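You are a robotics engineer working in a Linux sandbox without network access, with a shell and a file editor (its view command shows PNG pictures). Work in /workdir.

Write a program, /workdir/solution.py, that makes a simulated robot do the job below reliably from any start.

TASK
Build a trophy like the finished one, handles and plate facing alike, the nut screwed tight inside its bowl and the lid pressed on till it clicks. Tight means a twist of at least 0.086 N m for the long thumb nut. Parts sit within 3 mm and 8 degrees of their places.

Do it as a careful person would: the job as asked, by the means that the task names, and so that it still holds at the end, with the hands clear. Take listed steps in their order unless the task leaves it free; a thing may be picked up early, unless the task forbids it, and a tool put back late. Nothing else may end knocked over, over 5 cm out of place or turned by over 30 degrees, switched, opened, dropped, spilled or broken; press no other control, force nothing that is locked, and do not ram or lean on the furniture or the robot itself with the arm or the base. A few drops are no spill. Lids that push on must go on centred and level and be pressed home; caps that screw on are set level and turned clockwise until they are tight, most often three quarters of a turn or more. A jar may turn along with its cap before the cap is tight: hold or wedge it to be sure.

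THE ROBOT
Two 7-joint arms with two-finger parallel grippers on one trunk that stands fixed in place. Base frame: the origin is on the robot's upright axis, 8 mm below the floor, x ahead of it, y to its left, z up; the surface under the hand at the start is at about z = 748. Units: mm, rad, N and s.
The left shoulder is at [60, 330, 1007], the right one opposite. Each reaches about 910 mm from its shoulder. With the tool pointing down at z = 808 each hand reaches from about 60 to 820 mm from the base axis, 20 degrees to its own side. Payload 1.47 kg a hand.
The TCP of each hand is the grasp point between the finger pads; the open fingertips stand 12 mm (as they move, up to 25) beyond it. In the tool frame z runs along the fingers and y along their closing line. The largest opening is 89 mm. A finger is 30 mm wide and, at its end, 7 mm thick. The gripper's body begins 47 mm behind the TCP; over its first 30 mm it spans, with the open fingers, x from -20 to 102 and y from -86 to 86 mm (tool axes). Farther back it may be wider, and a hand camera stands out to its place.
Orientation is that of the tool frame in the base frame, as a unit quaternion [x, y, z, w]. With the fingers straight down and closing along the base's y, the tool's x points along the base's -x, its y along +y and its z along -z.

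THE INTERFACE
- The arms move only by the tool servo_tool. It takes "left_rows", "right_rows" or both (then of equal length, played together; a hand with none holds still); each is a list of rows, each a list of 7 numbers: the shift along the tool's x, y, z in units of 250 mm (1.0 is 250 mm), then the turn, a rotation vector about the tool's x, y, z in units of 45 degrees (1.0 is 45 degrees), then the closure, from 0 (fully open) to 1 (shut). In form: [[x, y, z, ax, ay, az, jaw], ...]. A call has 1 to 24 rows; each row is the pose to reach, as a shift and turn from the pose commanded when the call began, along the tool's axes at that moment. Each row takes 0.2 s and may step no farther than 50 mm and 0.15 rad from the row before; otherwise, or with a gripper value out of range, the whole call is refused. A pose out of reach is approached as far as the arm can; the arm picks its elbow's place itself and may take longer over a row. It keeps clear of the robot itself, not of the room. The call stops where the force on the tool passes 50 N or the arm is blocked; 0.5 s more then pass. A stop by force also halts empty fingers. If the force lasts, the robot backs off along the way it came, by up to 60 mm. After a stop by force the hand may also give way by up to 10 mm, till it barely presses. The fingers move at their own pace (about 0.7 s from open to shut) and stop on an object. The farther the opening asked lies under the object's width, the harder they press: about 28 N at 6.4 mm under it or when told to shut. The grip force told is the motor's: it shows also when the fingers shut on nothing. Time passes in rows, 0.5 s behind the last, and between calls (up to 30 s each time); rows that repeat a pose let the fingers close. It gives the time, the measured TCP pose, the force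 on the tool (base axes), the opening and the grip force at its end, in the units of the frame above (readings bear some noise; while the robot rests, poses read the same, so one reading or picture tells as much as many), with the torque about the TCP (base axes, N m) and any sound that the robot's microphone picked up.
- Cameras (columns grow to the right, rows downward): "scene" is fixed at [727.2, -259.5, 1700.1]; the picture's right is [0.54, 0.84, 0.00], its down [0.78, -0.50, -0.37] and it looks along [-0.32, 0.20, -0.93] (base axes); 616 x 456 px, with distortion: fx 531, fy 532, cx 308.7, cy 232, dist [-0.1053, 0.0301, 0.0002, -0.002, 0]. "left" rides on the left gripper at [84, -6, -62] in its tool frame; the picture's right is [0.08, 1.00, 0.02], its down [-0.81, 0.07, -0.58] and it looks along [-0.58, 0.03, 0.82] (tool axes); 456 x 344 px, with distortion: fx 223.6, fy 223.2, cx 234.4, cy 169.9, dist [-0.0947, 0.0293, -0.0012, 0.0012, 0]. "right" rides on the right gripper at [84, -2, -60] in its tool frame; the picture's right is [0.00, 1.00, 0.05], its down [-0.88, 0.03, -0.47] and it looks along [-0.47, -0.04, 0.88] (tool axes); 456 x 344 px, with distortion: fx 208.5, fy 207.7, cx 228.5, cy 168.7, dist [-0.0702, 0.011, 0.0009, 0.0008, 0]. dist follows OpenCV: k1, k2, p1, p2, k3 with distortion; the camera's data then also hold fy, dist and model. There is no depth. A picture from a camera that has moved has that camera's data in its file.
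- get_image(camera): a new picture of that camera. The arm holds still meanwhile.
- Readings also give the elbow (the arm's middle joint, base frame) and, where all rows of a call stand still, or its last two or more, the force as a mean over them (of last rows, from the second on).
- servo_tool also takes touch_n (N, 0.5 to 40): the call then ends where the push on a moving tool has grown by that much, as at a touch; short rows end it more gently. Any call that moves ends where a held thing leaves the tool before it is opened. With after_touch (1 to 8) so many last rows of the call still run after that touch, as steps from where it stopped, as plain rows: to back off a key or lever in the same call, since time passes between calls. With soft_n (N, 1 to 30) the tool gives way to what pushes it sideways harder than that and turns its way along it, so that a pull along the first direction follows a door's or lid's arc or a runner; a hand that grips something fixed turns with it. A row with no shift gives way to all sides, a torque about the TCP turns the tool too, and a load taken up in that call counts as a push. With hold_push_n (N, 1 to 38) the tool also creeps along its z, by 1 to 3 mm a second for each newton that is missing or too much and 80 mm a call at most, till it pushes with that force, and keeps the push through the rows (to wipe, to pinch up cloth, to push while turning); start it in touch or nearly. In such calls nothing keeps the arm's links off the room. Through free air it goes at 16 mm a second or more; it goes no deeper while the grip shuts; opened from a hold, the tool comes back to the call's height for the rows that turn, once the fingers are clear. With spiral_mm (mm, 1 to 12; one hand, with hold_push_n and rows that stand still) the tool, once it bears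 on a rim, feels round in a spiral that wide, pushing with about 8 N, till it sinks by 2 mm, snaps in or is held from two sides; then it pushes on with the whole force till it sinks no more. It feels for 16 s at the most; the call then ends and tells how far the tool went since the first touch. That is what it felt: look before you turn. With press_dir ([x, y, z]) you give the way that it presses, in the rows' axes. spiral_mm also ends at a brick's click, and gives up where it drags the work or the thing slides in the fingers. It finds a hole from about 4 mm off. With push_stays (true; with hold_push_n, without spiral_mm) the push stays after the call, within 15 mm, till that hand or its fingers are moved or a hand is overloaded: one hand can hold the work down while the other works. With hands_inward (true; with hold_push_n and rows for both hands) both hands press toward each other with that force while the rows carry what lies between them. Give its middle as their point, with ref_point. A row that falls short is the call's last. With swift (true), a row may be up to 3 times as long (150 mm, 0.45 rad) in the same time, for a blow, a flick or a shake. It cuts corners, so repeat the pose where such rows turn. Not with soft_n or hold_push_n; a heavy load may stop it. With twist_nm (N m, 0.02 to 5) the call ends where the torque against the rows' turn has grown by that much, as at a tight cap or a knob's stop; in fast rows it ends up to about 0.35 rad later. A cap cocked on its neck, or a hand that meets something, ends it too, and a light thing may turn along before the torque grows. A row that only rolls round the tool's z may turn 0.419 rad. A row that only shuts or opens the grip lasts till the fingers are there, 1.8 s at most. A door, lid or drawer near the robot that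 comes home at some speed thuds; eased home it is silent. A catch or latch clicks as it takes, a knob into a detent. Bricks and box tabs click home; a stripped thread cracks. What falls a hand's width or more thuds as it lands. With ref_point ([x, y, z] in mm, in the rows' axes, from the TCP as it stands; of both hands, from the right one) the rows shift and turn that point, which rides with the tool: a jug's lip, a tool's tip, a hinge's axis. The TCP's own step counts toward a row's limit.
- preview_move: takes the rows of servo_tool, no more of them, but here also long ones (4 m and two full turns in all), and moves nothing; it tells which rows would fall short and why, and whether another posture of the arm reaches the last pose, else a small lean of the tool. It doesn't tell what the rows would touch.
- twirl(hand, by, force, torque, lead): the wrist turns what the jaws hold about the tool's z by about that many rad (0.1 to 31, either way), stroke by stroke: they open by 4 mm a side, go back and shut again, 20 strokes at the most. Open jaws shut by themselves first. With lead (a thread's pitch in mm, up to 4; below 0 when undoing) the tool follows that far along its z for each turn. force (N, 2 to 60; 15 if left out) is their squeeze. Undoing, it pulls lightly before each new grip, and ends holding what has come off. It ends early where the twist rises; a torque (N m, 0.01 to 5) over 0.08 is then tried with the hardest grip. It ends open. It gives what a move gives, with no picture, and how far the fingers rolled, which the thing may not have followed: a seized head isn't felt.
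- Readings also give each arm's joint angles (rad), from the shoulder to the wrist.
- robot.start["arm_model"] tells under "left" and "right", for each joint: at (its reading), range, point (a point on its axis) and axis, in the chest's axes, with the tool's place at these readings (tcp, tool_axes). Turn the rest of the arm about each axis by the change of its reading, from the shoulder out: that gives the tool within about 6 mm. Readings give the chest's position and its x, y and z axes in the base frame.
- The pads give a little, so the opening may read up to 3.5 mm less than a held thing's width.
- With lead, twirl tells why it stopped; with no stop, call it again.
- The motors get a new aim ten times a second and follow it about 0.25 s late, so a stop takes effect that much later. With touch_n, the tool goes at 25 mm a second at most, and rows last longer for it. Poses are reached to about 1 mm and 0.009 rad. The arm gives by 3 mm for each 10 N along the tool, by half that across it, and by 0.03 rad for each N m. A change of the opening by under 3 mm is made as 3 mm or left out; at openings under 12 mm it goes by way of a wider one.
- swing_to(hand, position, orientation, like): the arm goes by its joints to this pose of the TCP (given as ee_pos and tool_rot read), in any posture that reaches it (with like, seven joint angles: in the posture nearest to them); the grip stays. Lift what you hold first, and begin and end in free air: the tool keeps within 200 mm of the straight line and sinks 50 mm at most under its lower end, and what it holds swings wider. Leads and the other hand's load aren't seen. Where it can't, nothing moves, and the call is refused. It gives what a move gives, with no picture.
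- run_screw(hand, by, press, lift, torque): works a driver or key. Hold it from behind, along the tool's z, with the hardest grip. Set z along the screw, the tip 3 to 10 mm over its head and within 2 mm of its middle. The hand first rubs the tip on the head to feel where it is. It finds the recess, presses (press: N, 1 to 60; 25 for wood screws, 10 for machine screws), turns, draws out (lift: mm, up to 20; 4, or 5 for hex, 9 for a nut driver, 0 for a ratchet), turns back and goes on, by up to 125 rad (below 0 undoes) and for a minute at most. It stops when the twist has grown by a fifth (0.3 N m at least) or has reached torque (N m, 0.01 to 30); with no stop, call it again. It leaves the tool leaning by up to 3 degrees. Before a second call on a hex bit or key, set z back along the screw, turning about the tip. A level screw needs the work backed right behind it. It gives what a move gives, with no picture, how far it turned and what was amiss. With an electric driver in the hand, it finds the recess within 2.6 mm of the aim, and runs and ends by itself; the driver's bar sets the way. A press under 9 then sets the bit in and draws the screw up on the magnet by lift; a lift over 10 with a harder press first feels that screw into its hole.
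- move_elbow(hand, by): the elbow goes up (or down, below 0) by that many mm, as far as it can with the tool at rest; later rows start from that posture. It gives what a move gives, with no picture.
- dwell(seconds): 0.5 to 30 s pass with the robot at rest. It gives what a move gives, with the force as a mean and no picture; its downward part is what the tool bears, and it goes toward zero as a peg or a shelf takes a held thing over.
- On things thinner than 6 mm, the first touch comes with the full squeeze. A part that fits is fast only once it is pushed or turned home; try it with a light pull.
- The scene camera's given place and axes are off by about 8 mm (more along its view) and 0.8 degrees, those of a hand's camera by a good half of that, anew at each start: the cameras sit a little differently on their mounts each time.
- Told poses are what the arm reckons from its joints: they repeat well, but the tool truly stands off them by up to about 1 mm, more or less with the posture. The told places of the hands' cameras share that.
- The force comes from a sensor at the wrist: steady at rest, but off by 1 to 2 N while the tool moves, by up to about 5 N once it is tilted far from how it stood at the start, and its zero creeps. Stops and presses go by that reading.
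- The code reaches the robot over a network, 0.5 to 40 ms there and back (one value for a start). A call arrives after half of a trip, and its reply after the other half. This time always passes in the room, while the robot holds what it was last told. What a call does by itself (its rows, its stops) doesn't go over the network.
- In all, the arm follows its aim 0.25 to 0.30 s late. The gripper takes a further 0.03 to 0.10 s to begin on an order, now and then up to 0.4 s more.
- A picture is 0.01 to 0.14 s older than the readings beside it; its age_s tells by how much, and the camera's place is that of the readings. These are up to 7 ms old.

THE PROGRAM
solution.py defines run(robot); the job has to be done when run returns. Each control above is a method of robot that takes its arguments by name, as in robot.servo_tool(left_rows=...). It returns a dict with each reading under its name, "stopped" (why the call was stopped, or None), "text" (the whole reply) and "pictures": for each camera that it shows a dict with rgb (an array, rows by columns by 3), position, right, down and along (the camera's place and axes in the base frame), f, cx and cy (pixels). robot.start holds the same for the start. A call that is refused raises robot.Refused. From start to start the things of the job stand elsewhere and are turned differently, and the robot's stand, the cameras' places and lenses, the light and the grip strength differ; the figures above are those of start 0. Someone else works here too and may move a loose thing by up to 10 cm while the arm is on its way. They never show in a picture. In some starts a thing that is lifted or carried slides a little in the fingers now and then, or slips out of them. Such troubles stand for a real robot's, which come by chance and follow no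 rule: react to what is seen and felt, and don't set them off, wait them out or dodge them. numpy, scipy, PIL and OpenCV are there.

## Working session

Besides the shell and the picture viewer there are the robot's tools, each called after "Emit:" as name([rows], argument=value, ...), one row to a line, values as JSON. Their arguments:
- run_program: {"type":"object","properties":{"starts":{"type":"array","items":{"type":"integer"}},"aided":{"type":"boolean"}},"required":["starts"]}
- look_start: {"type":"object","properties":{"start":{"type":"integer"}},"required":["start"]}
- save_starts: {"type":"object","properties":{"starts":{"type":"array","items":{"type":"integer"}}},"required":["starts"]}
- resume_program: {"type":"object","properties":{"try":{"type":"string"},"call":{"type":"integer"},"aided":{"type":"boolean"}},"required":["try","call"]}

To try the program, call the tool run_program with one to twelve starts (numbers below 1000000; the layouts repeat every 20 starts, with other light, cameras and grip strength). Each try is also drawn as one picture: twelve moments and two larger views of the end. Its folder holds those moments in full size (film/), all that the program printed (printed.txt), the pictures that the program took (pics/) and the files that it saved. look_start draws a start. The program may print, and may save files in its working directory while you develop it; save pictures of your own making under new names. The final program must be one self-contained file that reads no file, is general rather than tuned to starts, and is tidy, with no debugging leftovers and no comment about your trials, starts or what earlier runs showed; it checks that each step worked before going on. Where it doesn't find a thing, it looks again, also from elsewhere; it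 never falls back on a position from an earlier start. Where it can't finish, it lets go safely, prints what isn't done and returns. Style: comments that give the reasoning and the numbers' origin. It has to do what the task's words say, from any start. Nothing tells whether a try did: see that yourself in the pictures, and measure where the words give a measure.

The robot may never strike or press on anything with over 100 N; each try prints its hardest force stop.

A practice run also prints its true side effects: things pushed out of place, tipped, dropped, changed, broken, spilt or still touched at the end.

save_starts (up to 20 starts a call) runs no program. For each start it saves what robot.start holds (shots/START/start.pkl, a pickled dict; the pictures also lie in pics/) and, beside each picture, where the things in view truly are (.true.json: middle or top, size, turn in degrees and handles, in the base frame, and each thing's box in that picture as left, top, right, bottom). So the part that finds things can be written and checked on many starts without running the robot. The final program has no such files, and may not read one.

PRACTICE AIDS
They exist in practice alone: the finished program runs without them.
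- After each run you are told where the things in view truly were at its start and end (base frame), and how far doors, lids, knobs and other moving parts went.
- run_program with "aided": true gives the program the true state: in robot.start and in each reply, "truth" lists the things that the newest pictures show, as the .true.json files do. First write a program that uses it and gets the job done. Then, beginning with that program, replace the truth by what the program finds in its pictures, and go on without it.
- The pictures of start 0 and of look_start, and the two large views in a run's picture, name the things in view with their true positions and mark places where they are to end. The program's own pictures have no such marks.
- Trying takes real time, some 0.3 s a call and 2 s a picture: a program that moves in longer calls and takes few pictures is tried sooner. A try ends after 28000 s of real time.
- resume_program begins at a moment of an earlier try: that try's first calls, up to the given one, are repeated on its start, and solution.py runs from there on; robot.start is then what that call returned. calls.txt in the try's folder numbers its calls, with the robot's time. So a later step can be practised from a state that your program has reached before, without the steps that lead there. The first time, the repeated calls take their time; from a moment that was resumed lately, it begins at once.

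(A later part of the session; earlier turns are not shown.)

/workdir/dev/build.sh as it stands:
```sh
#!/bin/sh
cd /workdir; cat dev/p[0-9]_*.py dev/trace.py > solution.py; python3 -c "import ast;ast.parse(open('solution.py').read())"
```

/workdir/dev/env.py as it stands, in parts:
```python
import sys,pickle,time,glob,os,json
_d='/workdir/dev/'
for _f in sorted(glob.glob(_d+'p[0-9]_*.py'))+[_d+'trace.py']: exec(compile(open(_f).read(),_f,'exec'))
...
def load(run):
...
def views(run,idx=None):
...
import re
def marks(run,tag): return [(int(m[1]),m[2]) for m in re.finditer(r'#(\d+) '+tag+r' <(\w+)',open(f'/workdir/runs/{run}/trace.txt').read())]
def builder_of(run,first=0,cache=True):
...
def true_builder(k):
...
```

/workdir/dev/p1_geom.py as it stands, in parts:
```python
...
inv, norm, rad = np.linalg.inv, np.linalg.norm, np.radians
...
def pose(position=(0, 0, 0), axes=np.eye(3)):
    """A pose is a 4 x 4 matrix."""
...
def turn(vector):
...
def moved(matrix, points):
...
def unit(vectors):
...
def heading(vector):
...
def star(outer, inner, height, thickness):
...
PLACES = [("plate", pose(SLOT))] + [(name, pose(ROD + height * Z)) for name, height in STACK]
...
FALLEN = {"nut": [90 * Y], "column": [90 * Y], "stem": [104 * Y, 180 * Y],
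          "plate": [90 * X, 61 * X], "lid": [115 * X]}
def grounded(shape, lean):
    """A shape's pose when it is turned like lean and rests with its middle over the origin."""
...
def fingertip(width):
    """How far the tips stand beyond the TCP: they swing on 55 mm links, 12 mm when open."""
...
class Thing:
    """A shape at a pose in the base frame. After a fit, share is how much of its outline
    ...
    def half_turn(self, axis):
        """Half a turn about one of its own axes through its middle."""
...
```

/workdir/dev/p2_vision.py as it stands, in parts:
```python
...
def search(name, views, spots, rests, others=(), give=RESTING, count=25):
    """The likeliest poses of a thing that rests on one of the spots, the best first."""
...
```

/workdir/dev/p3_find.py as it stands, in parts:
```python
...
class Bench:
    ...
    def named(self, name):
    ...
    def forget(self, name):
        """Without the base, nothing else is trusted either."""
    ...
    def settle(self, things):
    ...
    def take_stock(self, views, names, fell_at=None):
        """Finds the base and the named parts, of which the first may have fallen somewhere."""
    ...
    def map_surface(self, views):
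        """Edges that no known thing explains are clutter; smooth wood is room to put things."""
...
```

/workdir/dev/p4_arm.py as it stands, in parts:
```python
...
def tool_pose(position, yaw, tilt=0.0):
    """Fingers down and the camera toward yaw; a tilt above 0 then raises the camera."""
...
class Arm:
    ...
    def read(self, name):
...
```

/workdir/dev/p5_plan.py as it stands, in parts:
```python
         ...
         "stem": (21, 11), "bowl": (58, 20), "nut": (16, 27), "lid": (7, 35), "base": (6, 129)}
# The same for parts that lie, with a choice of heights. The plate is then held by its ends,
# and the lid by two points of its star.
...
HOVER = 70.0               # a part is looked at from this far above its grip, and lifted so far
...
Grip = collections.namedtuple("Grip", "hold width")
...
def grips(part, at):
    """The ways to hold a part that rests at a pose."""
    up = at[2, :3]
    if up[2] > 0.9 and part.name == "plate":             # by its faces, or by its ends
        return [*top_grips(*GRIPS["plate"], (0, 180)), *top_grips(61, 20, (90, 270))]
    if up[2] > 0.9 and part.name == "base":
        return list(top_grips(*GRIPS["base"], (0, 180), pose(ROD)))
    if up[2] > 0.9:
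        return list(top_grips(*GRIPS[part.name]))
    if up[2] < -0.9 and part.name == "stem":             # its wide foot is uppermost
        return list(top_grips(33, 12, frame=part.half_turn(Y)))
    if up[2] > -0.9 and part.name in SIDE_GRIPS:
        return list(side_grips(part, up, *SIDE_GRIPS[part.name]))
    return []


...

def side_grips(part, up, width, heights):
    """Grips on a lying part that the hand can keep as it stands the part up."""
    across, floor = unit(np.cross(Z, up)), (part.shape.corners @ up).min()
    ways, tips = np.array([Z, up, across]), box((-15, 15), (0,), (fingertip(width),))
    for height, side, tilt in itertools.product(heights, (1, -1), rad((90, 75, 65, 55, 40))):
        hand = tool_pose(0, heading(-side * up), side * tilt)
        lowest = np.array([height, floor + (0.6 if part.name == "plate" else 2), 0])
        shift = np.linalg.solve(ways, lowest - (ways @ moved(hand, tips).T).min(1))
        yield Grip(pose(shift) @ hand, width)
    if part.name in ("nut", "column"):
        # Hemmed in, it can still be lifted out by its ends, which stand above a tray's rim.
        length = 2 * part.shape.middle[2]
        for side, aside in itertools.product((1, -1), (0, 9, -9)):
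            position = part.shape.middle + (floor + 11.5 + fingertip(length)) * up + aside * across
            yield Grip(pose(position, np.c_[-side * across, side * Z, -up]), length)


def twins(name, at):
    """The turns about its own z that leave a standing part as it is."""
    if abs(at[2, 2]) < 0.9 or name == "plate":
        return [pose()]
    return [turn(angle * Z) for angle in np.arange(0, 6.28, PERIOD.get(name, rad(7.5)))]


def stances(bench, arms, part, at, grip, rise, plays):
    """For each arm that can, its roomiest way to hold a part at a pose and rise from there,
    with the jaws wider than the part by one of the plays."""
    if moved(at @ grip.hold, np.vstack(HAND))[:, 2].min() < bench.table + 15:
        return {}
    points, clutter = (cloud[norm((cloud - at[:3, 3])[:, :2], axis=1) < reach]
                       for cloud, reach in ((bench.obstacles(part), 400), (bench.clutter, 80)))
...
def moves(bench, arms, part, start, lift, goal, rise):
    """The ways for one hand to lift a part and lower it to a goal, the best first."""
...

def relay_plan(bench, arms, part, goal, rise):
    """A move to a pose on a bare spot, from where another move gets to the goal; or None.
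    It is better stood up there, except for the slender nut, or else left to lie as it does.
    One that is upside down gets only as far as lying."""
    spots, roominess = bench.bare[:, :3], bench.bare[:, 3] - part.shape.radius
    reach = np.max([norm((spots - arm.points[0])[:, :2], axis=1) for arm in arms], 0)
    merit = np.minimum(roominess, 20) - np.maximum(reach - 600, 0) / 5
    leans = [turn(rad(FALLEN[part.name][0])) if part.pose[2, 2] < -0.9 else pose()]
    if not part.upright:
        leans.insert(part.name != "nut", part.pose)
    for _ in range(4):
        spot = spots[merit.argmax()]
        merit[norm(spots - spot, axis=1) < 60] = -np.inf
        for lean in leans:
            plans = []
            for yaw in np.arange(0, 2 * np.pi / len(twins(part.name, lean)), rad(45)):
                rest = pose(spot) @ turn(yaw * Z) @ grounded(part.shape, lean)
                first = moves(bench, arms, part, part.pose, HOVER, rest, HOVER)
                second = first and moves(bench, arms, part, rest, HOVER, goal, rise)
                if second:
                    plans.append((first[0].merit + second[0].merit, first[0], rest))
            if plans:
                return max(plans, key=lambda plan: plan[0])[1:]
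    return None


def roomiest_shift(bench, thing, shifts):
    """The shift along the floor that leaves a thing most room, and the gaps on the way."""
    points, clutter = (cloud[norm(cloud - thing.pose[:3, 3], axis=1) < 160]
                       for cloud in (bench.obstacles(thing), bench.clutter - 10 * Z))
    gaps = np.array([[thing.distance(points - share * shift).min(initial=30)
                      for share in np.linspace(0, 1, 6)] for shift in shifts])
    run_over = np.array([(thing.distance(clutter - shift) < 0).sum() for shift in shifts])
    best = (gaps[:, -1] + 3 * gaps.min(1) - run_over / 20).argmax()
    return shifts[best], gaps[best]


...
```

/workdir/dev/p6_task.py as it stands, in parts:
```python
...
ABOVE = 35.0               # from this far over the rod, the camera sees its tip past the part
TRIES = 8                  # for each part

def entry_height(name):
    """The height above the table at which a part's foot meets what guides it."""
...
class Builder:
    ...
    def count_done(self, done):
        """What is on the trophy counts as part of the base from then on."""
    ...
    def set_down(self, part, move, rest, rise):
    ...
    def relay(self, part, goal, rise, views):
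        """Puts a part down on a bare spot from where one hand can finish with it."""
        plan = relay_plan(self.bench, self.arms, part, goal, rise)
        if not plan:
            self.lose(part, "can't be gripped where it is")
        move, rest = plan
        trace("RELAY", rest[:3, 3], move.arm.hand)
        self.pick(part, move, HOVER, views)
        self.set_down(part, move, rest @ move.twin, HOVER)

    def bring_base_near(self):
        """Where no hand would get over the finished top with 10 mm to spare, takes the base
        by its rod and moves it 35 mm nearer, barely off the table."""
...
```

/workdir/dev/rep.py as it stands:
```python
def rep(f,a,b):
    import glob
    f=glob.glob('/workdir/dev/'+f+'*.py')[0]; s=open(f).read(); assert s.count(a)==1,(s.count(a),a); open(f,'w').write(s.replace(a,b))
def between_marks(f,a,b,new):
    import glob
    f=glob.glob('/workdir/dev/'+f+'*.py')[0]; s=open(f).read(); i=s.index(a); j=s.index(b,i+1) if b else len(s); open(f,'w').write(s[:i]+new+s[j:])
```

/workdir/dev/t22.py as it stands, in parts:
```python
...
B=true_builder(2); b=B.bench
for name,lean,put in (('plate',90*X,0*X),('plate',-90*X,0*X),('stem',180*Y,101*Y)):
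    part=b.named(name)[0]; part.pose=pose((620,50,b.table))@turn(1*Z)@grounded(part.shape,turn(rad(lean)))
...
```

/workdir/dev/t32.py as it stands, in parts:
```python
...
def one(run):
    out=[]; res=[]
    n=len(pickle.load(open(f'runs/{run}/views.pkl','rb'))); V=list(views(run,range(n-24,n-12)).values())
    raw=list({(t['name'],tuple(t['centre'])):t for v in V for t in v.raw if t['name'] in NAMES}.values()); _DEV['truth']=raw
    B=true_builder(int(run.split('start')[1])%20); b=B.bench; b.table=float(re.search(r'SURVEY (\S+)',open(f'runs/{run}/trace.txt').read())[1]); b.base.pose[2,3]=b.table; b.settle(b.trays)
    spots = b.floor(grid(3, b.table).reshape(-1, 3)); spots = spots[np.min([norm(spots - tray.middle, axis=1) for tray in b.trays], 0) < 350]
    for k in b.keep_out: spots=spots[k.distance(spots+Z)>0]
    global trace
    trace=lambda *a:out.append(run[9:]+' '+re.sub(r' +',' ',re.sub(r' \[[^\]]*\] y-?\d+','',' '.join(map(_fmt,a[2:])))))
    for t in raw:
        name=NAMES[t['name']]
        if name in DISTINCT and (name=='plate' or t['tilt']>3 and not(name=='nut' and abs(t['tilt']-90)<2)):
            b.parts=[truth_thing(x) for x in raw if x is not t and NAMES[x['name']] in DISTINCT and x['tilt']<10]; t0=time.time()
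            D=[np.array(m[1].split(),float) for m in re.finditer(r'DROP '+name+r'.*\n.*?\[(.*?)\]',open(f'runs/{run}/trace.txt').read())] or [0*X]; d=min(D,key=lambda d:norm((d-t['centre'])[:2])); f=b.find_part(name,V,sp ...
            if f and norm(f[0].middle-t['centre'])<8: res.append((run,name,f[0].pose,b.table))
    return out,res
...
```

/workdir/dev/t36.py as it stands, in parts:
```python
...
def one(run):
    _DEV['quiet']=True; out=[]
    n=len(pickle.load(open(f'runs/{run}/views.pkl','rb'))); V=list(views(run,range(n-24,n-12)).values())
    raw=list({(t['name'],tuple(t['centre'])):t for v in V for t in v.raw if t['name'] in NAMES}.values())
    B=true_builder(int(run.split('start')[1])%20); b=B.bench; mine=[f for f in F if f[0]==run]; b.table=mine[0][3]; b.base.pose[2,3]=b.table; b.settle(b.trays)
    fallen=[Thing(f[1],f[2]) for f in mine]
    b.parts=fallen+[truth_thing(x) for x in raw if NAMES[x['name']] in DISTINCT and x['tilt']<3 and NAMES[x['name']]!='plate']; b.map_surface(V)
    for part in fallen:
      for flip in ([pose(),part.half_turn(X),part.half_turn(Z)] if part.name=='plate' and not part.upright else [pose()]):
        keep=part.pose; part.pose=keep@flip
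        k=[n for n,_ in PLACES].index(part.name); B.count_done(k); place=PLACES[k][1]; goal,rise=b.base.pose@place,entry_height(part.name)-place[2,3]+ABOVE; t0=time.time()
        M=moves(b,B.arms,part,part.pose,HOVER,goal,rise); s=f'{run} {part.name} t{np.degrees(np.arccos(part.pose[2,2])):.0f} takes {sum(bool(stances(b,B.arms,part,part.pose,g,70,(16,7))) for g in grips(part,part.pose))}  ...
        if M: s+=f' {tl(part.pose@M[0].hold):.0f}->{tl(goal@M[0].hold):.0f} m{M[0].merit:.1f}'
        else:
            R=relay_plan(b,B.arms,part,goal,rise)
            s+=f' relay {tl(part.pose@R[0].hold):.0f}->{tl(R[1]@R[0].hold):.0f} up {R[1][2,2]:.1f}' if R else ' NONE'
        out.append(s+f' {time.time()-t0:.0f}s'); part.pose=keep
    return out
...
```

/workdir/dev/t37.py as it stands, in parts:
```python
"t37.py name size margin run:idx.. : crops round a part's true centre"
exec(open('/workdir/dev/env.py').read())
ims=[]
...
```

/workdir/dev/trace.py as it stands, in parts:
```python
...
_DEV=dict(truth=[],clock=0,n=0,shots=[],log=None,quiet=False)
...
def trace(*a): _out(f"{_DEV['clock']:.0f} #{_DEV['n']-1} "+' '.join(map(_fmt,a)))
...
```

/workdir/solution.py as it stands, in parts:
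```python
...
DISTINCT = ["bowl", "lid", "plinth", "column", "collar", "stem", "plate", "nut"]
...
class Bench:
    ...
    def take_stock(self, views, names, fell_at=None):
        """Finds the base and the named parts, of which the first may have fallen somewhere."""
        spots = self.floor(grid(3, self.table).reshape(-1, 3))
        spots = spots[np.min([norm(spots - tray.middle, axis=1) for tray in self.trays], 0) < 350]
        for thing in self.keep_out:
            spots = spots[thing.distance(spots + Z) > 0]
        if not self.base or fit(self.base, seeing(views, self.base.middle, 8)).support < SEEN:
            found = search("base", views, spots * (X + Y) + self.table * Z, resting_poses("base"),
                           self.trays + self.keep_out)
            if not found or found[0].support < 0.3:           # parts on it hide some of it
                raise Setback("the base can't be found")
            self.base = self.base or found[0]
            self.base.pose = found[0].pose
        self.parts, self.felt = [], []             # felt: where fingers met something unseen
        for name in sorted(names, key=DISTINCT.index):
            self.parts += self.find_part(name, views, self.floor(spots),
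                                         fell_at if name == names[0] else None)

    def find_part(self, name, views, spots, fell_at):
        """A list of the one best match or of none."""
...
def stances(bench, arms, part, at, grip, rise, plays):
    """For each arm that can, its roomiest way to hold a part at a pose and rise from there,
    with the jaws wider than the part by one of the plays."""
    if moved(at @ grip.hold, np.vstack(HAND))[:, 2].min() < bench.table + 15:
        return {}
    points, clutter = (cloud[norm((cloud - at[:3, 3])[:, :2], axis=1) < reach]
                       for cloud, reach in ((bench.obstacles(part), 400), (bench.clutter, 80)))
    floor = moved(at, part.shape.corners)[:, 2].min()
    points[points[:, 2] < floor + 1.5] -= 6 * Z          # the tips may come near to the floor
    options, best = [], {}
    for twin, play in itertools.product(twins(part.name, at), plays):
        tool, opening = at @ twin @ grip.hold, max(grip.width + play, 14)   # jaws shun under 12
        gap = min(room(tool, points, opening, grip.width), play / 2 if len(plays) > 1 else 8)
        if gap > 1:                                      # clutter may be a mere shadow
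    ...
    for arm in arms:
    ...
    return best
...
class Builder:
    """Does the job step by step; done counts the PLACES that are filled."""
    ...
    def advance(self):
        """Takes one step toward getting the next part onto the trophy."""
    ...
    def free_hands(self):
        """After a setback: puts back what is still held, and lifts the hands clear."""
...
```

View /workdir/view/s.png

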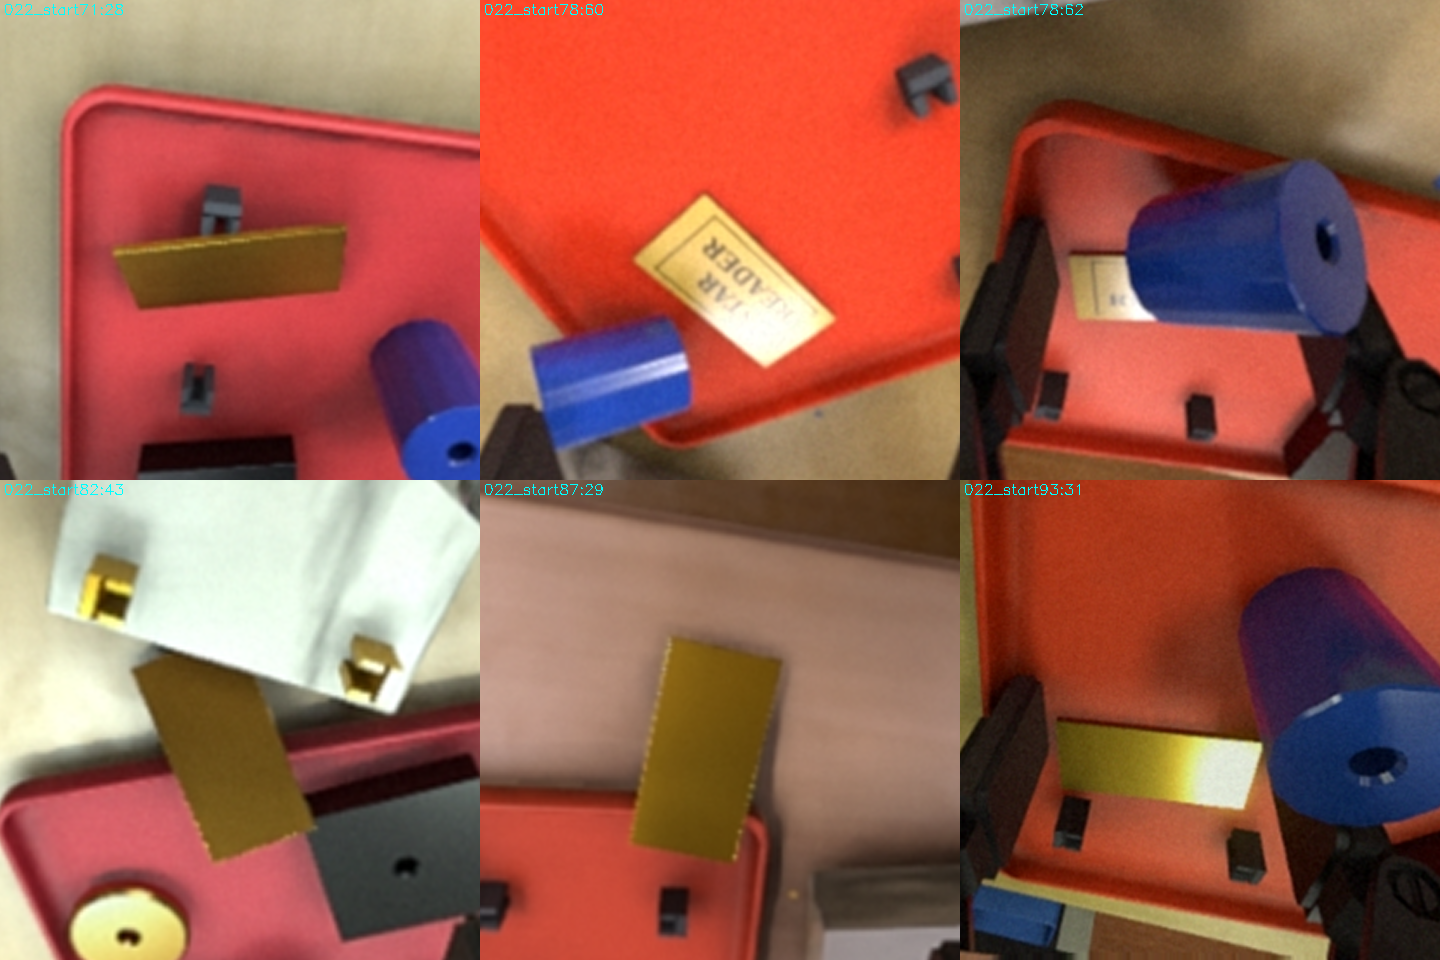

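```bash
cd /workdir && export OMP_NUM_THREADS=1 OPENBLAS_NUM_THREADS=1; grep 'stock column' runs/022_start78/trace.txt | cut -c1-90; python3 - <<'EOF'
import sys; sys.path.insert(0,'/workdir/dev')
from rep import *
between_marks('p5','# The same for parts that lie','SLIDE =','''# For parts that lie: the width, and the points of the axis that the pads may close on. The
# plate is then held by its ends, the stem by its top, and the lid by two points of its star.
SIDE_GRIPS = {"nut": (16, (28, 11, -6)), "column": (31.5, (28, 14)), "stem": (24, (23,)),
              "plate": (61, (26, 14)), "lid": (33, (49,))}
''')
rep('p5','''        return list(side_grips(part, up, *SIDE_GRIPS[part.name]))
''','''        return [grip for grip in side_grips(part, up, *SIDE_GRIPS[part.name]) if holds(part, grip)]
''')
between_marks('p5','def side_grips','def twins','''def side_grips(part, up, width, heights):
    """Grips on a lying part that the hand can keep as it stands the part up. The pads reach
    6 mm beyond their point, toward the foot and downward, where the floor allows."""
    floor = (part.shape.corners @ up).min() + (0.6 if part.name == "plate" else 2)
    for height, side, tilt in itertools.product(heights, (1, -1), rad((90, 75, 65, 55, 40))):
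        hand = tool_pose(height * Z, heading(-side * up), side * tilt)
        slope, _, steepness = up @ hand[:3, :3] * (-side, 0, -1)
        drop = height * up[2] - floor
        inset = min(24, drop / max(2 * slope, 1e-6))
        depth = min(6, (drop - max(inset * slope, (inset - 30) * slope)) / max(steepness, 0.1))
        yield Grip(hand @ pose((side * (inset - 15), 0, depth - fingertip(width))), width)
    if part.name in ("nut", "column", "plate"):
        # Hemmed in, it can still be lifted out by foot and top; a rod's stand above a tray's rim.
        across = unit(np.cross(Z, up))
        along, thin = np.cross(up, across), part.name == "plate"
        length = np.ptp(part.shape.corners @ along)
        level = floor + (0 if thin else 9.5) + fingertip(length) - part.shape.middle @ up
        for side, aside in itertools.product((1, -1), np.multiply((0, 1, -1), 24 if thin else 9)):
            position = part.shape.middle + level * up + aside * across
            yield Grip(pose(position, np.c_[-side * across, side * along, -up]), length)


def holds(part, grip):
    """Whether what comes between the pads is as wide as the grip expects."""
    x, y, z = moved(inv(grip.hold), part.shape.skin).T
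    y = y[(abs(x) < 15) & (z < fingertip(grip.width))]
    return len(y) > 0 and abs(np.ptp(y) - grip.width) < 1.5


''')
between_marks('p5','def relay_plan','def roomiest_shift','''def relay_plan(bench, arms, part, goal, rise):
    """A move to a pose on a bare spot, if possible one from where another move gets to the
    goal; or None. A part is better stood up there, except for the slender nut. One that is
    upside down gets only as far as lying."""
    spots, roominess = bench.bare[:, :3], bench.bare[:, 3] - part.shape.radius
    reach = np.max([norm((spots - arm.points[0])[:, :2], axis=1) for arm in arms], 0)
    merit = np.minimum(roominess, 20) - np.maximum(reach - 600, 0) / 5
    leans = [turn(rad(FALLEN[part.name][0])) if part.pose[2, 2] < -0.9 else pose()]
    if not part.upright:
        leans.insert(part.name != "nut", part.pose)
    makeshift = None
    for _ in range(4):
        spot = spots[merit.argmax()]
        merit[norm(spots - spot, axis=1) < 60] = -np.inf
        for lean in leans:
            plans = []
            for yaw in np.arange(0, 2 * np.pi / len(twins(part.name, lean)), rad(45)):
                rest = pose(spot) @ turn(yaw * Z) @ grounded(part.shape, lean)
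                for first in moves(bench, arms, part, part.pose, HOVER, rest, HOVER)[:1]:
                    makeshift = makeshift or (first, rest)
                    plans += [(first.merit + second.merit, first, rest)
                              for second in moves(bench, arms, part, rest, HOVER, goal, rise)[:1]]
            if plans:
                return max(plans, key=lambda plan: plan[0])[1:]
    return makeshift


''')
rep('p6','''        self.set_down(part, move, rest @ move.twin, HOVER)
''','''        self.set_down(part, move, rest @ move.twin, HOVER)
        if not part.upright and part.name != "nut":      # it may have settled some other way
            self.bench.forget(part.name)
''')
rep('p6','TRIES = 8 ','TRIES = 10')
EOF
cat > dev/t38.py <<'EOF'
"t38.py name run:first.. : re-do a later survey and plan for a fallen part"
exec(open('/workdir/dev/env.py').read())
from multiprocessing import Pool
cv2.setNumThreads(1)
tl=lambda T:np.degrees(np.arctan2(T[2,0],-T[2,2]))
def one(a):
    run,first,name=a.split(':'); first=int(first); _DEV['quiet']=True; out=[]; k=[n for n,_ in PLACES].index(name)
    f=f'/tmp/t38_{run}_{first}.pkl'; V=list(views(run,range(first,first+12)).values())
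    B=true_builder(int(run.split('start')[1])%20); b=B.bench; b.table=float(re.search(r'SURVEY (\S+)',open(f'runs/{run}/trace.txt').read())[1])
    b.base.pose=[t for v in V for t in v.truth if t.name=='base'][0].pose; b.base.pose[2,3]=b.table; b.settle(b.trays); B.count_done(k)
    if not os.path.exists(f):
        b.take_stock(V,[n for n,_ in PLACES[k:]],[t for v in V for t in v.truth if t.name==name][0].middle); b.map_surface(V)
        pickle.dump(([(p.name,p.pose) for p in b.parts],b.clutter,b.bare),open(f,'wb'))
    P,b.clutter,b.bare=pickle.load(open(f,'rb')); b.parts=[Thing(*p) for p in P]
    for part in b.named(name):
      for flip in ([pose(),part.half_turn(Z)] if part.name=='plate' and not part.upright else [pose()]):
        keep=part.pose; part.pose=keep@flip
        place=PLACES[k][1]; goal,rise=b.base.pose@place,entry_height(part.name)-place[2,3]+ABOVE; t0=time.time(); G=grips(part,part.pose)
        M=moves(b,B.arms,part,part.pose,HOVER,goal,rise); s=f'{run} {part.name} up{part.pose[2,:3]} grips {len(G)} takes {sum(bool(stances(b,B.arms,part,part.pose,g,70,(16,7))) for g in G)} direct {len(M)}'
        if M: s+=f' w{M[0].width:.0f} {tl(part.pose@M[0].hold):.0f}->{tl(goal@M[0].hold):.0f} m{M[0].merit:.1f}'
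        else:
            R=relay_plan(b,B.arms,part,goal,rise)
            s+=f' relay w{R[0].width:.0f} {tl(part.pose@R[0].hold):.0f}->{tl(R[1]@R[0].hold):.0f} up {R[1][2,2]:.1f}' if R else ' NONE'
        out.append(s+f' {time.time()-t0:.0f}s'); part.pose=keep
    return out
for o in Pool(2).imap(one,sys.argv[1:]): print('\n'.join(o),flush=True)
EOF
timeout 570 python3 dev/t38.py 022_start71:16:plate 022_start78:33:plate 022_start82:30:plate 022_start87:30:plate 022_start93:16:plate
```

```text
44 #11 stock column <column 0.80 [ 572.9 -217.9  758.5] y-0 t0 E[-1.1  0.1  1.5] t0> <colu
166 #30 stock column <column 0.59 [ 572.8 -217.9  755.9] y-0 t0 E[-1.2  0.1 -1.1] t0> <col
249 #44 stock column <column 0.22 [ 607.3 -219.8  755.9] y0 t0 E[-0.7  0.2 -2.1] t64> <col
336 #58 stock column <column 0.20 [ 593.4 -211.4  755.9] y-0 t0 E[-14.6   8.6  -2.1] t64> 
441 #74 stock column <column 0.20 [ 819.3 -477.9  751.9] y-0 t0 E[ 157.3 -262.9    4.9] t9
528 #88 stock column <column 0.20 [ 652.8 -208.6  751.9] y0 t0 E[-9.2  6.4  4.9] t90> <col
615 #102 stock column <column 0.19 [ 653.3 -212.6  751.9] y0 t0 E[-8.7  2.4  4.9] t90> <co
700 #116 stock column <column 0.19 [ 818.4 -479.6  751.9] y0 t0 E[ 156.4 -264.6    4.9] t9
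022_start71 plate up[0.   0.87 0.48] grips 26 takes 6 direct 0 relay w61 -21->40 up 1.0 2s
022_start71 plate up[-0.   -0.87  0.48] grips 26 takes 6 direct 0 relay w61 -21->40 up 1.0 2s
022_start78 plate up[-0.  1.  0.] grips 26 takes 9 direct 0 relay w32 0->0 up 0.0 16s
022_start78 plate up[ 0. -1.  0.] grips 26 takes 9 direct 0 relay w32 0->0 up 0.0 4s
022_start82 plate up[0.33 0.93 0.15] grips 2 takes 0 direct 0 NONE 1s
022_start82 plate up[-0.33 -0.93  0.15] grips 0 takes 0 direct 0 NONE 0s
022_start87 plate up[-0.28  0.96  0.01] grips 6 takes 4 direct 0 relay w32 0->0 up 0.0 5s
022_start87 plate up[ 0.28 -0.96  0.01] grips 6 takes 4 direct 0 relay w32 0->0 up 0.0 5s
022_start93 plate up[-0.  1. -0.] grips 26 takes 14 direct 0 relay w32 -0->-0 up -0.0 20s
022_start93 plate up[ 0. -1. -0.] grips 26 takes 14 direct 0 relay w32 -0->-0 up -0.0 20s
```

```bash
cd /workdir && export OMP_NUM_THREADS=1 OPENBLAS_NUM_THREADS=1; timeout 570 python3 dev/t36.py
```

```text
020_start28 plate t0 takes 12 direct 19 -0->0 m18.0 0s
020_start28 plinth t4 takes 4 direct 2 33->35 m13.1 0s
020_start28 column t90 takes 17 direct 12 -0->90 m9.0 2s
020_start29 plate t89 takes 3 direct 0 relay 1->1 up 0.0 16s
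020_start29 plate t91 takes 0 direct 0 NONE 8s
020_start29 plate t89 takes 3 direct 0 relay 1->1 up 0.0 15s
020_start29 plinth t9 takes 4 direct 2 28->35 m6.2 0s
020_start29 column t90 takes 8 direct 8 -0->90 m12.3 1s
020_start29 lid t115 takes 0 direct 0 NONE 2s
020_start3 plate t90 takes 20 direct 0 relay -0->-0 up 0.0 24s
020_start3 plate t90 takes 21 direct 0 relay -0->-0 up -0.0 7s
020_start3 plate t90 takes 20 direct 0 relay -0->-0 up 0.0 6s
020_start3 column t90 takes 6 direct 0 relay 0->0 up -0.0 14s
020_start3 nut t90 takes 4 direct 0 relay 0->0 up 0.0 86s
020_start31 plate t61 takes 18 direct 0 relay -6->55 up 1.0 1s
020_start31 plate t119 takes 6 direct 0 relay -0->-0 up -0.5 6s
020_start31 plate t61 takes 18 direct 1 14->75 m4.3 0s
020_start5 plate t0 takes 0 direct 0 NONE 2s
020_start5 lid t115 takes 5 direct 5 25->-90 m14.2 0s
020_start57 plate t61 takes 26 direct 0 relay 4->65 up 1.0 4s
020_start57 plate t119 takes 13 direct 0 relay 0->0 up -0.5 16s
020_start57 plate t61 takes 26 direct 7 4->65 m7.2 1s
020_start57 column t90 takes 24 direct 20 -0->90 m15.8 2s
020_start57 stem t104 takes 2 direct 1 -14->90 m7.5 0s
020_start57 lid t115 takes 3 direct 3 25->-90 m13.9 0s
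```

```bash
cd /workdir && export OMP_NUM_THREADS=1 OPENBLAS_NUM_THREADS=1; sed -i "s/,('plate',-90\*X,0\*X),('stem',180\*Y,101\*Y))/,('column',90*Y,0*Y))/" dev/t22.py; python3 dev/t22.py
```

```text
plate [-0.   19.72 35.  ] tilt 0 90 low 68 -27 3 [2, 0, 0]
plate [-0.   22.9  18.41] tilt -15 75 low 43 -19 11 [2, 0, 0]
plate [-0.   24.13 21.88] tilt -25 65 low 25 2 32 [0, 0, 0]
plate [-0.   24.6  25.87] tilt -35 55 low 6 24 54 [0, 0, 0]
plate [-0.   23.85 32.  ] tilt -50 40 low -23 51 81 [0, 0, 0]
plate [ 0.   19.72 35.  ] tilt -0 -90 low 68 -93 -63 [1, 0, 0]
plate [ 0.   22.9  18.41] tilt 15 -75 low 63 -81 -51 [1, 0, 0]
plate [ 0.   24.13 21.88] tilt 25 -65 low 57 -54 -24 [0, 0, 0]
plate [ 0.   24.6  25.87] tilt 35 -55 low 49 -31 -1 [0, 0, 0]
plate [ 0.   23.85 32.  ] tilt 50 -40 low 33 2 32 [0, 0, 0]
plate [-0.   19.72 23.  ] tilt 0 90 low 68 -39 -9 [2, 0, 0]
plate [-0.   22.9   6.41] tilt -15 75 low 43 -31 -1 [2, 0, 0]
plate [-0.   24.13  9.88] tilt -25 65 low 25 -10 20 [0, 0, 0]
plate [-0.   24.6  13.87] tilt -35 55 low 6 12 42 [0, 0, 0]
plate [-0.   23.85 20.  ] tilt -50 40 low -23 39 69 [0, 0, 0]
plate [ 0.   19.72 23.  ] tilt -0 -90 low 68 -105 -75 [1, 0, 0]
plate [ 0.   22.9   6.41] tilt 15 -75 low 63 -93 -63 [1, 0, 0]
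plate [ 0.   24.13  9.88] tilt 25 -65 low 57 -66 -36 [0, 0, 0]
plate [ 0.   24.6  13.87] tilt 35 -55 low 49 -43 -13 [0, 0, 0]
plate [ 0.   23.85 20.  ] tilt 50 -40 low 33 -10 20 [0, 0, 0]
plate [ 0.   23.65 16.  ] tilt 0 0 low 72 -39 -9 [2, 0, 0]
plate [-24.    23.65  16.  ] tilt 0 0 low 72 -39 -9 [2, 0, 0]
plate [24.   23.65 16.  ] tilt 0 0 low 72 -39 -9 [2, 0, 0]
plate [ 0.   23.65 16.  ] tilt 0 0 low 72 -39 -9 [2, 0, 0]
plate [-24.    23.65  16.  ] tilt 0 0 low 72 -39 -9 [2, 0, 0]
plate [24.   23.65 16.  ] tilt 0 0 low 72 -39 -9 [2, 0, 0]
column [-18.58   0.    37.  ] tilt 0 90 low 81 -25 5 [2, 0, 0]
column [-15.62   0.    41.5 ] tilt -15 75 low 50 4 34 [0, 0, 2]
column [-16.38   0.    36.84] tilt -25 65 low 31 17 47 [0, 2, 2]
column [-17.03   0.    36.08] tilt -35 55 low 13 35 65 [0, 2, 2]
column [-16.64   0.    38.3 ] tilt -50 40 low -16 57 87 [0, 2, 2]
column [-18.58   0.    37.  ] tilt -0 -90 low 81 -91 -61 [2, 0, 0]
column [-15.62   0.    41.5 ] tilt 15 -75 low 70 -58 -28 [0, 0, 0]
column [-16.38   0.    36.84] tilt 25 -65 low 63 -39 -9 [0, 0, 0]
column [-17.03   0.    36.08] tilt 35 -55 low 56 -21 9 [0, 0, 0]
column [-16.64   0.    38.3 ] tilt 50 -40 low 40 9 39 [1, 0, 2]
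column [-18.58   0.    23.  ] tilt 0 90 low 81 -39 -9 [2, 0, 0]
column [-15.62   0.    27.5 ] tilt -15 75 low 50 -10 20 [0, 0, 1]
column [-16.38   0.    22.84] tilt -25 65 low 31 3 33 [0, 0, 2]
column [-17.03   0.    22.08] tilt -35 55 low 13 21 51 [0, 0, 2]
column [-16.64   0.    24.3 ] tilt -50 40 low -16 43 73 [0, 0, 2]
column [-18.58   0.    23.  ] tilt -0 -90 low 81 -105 -75 [2, 0, 0]
column [-15.62   0.    27.5 ] tilt 15 -75 low 70 -72 -42 [0, 0, 0]
column [-16.38   0.    22.84] tilt 25 -65 low 63 -53 -23 [0, 0, 0]
column [-17.03   0.    22.08] tilt 35 -55 low 56 -35 -5 [1, 0, 0]
column [-16.64   0.    24.3 ] tilt 50 -40 low 40 -5 25 [1, 0, 2]
column [-19.57   0.    21.  ] tilt 0 0 low 82 -34 -4 [1, 0, 0]
column [-19.57  -9.    21.  ] tilt 0 0 low 82 -34 -4 [1, 0, 0]
column [-19.57   9.    21.  ] tilt 0 0 low 82 -34 -4 [1, 0, 0]
column [-19.57   0.    21.  ] tilt 0 0 low 82 -34 -4 [2, 0, 0]
column [-19.57  -9.    21.  ] tilt 0 0 low 82 -34 -4 [2, 0, 0]
column [-19.57   9.    21.  ] tilt 0 0 low 82 -34 -4 [2, 0, 0]
```

```bash
cd /workdir && export OMP_NUM_THREADS=1 OPENBLAS_NUM_THREADS=1; python3 - <<'EOF'
import sys; sys.path.insert(0,'/workdir/dev')
from rep import *
rep('p5','rad((90, 75, 65, 55, 40))','rad((90, 75, 60, 40))')
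rep('p5','< bench.table + 15:','< bench.table + 12:    # over pencils')
rep('p3','''        for name in sorted(names, key=DISTINCT.index):
            self.parts += self.find_part(name, views, self.floor(spots),
                                         fell_at if name == names[0] else None)
''','''        for name in sorted(names, key=DISTINCT.index):
            find = functools.partial(self.find_part, name, views, self.floor(spots))
            self.parts += (name != names[0] and find(None)) or find(fell_at)
''')
rep('p3','of which the first may have fallen somewhere','of which the first is likeliest to have fallen')
EOF
timeout 570 python3 dev/t38.py 022_start71:16:plate 022_start78:33:plate 022_start87:30:plate 022_start93:16:plate; cat > dev/f_plateonly.py <<'EOF'

def _run(robot):
    B=Builder(robot)
    for _ in range(6):
        try: B.advance()
        except Setback as e:
            trace('SETBACK',e); print(e); B.free_hands()
        if B.done: print('PLATE DONE'); break
EOF
sh dev/build.sh; cat dev/f_droponce.py dev/f_plateonly.py >> solution.py
```

```text
022_start71 plate up[0.   0.87 0.48] grips 22 takes 6 direct 0 relay w61 -21->40 up 1.0 2s
022_start71 plate up[-0.   -0.87  0.48] grips 22 takes 6 direct 0 relay w61 -21->40 up 1.0 1s
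022_start78 plate up[-0.  1.  0.] grips 22 takes 9 direct 0 relay w32 0->0 up 0.0 16s
022_start78 plate up[ 0. -1.  0.] grips 22 takes 9 direct 0 relay w32 0->0 up 0.0 4s
022_start87 plate up[-0.28  0.96  0.01] grips 6 takes 4 direct 0 relay w32 0->0 up 0.0 5s
022_start87 plate up[ 0.28 -0.96  0.01] grips 6 takes 4 direct 0 relay w32 0->0 up 0.0 5s
022_start93 plate up[-0.  1. -0.] grips 22 takes 14 direct 0 relay w61 -30->60 up 1.0 2s
022_start93 plate up[ 0. -1. -0.] grips 22 takes 14 direct 0 relay w61 -30->60 up 1.0 2s
```

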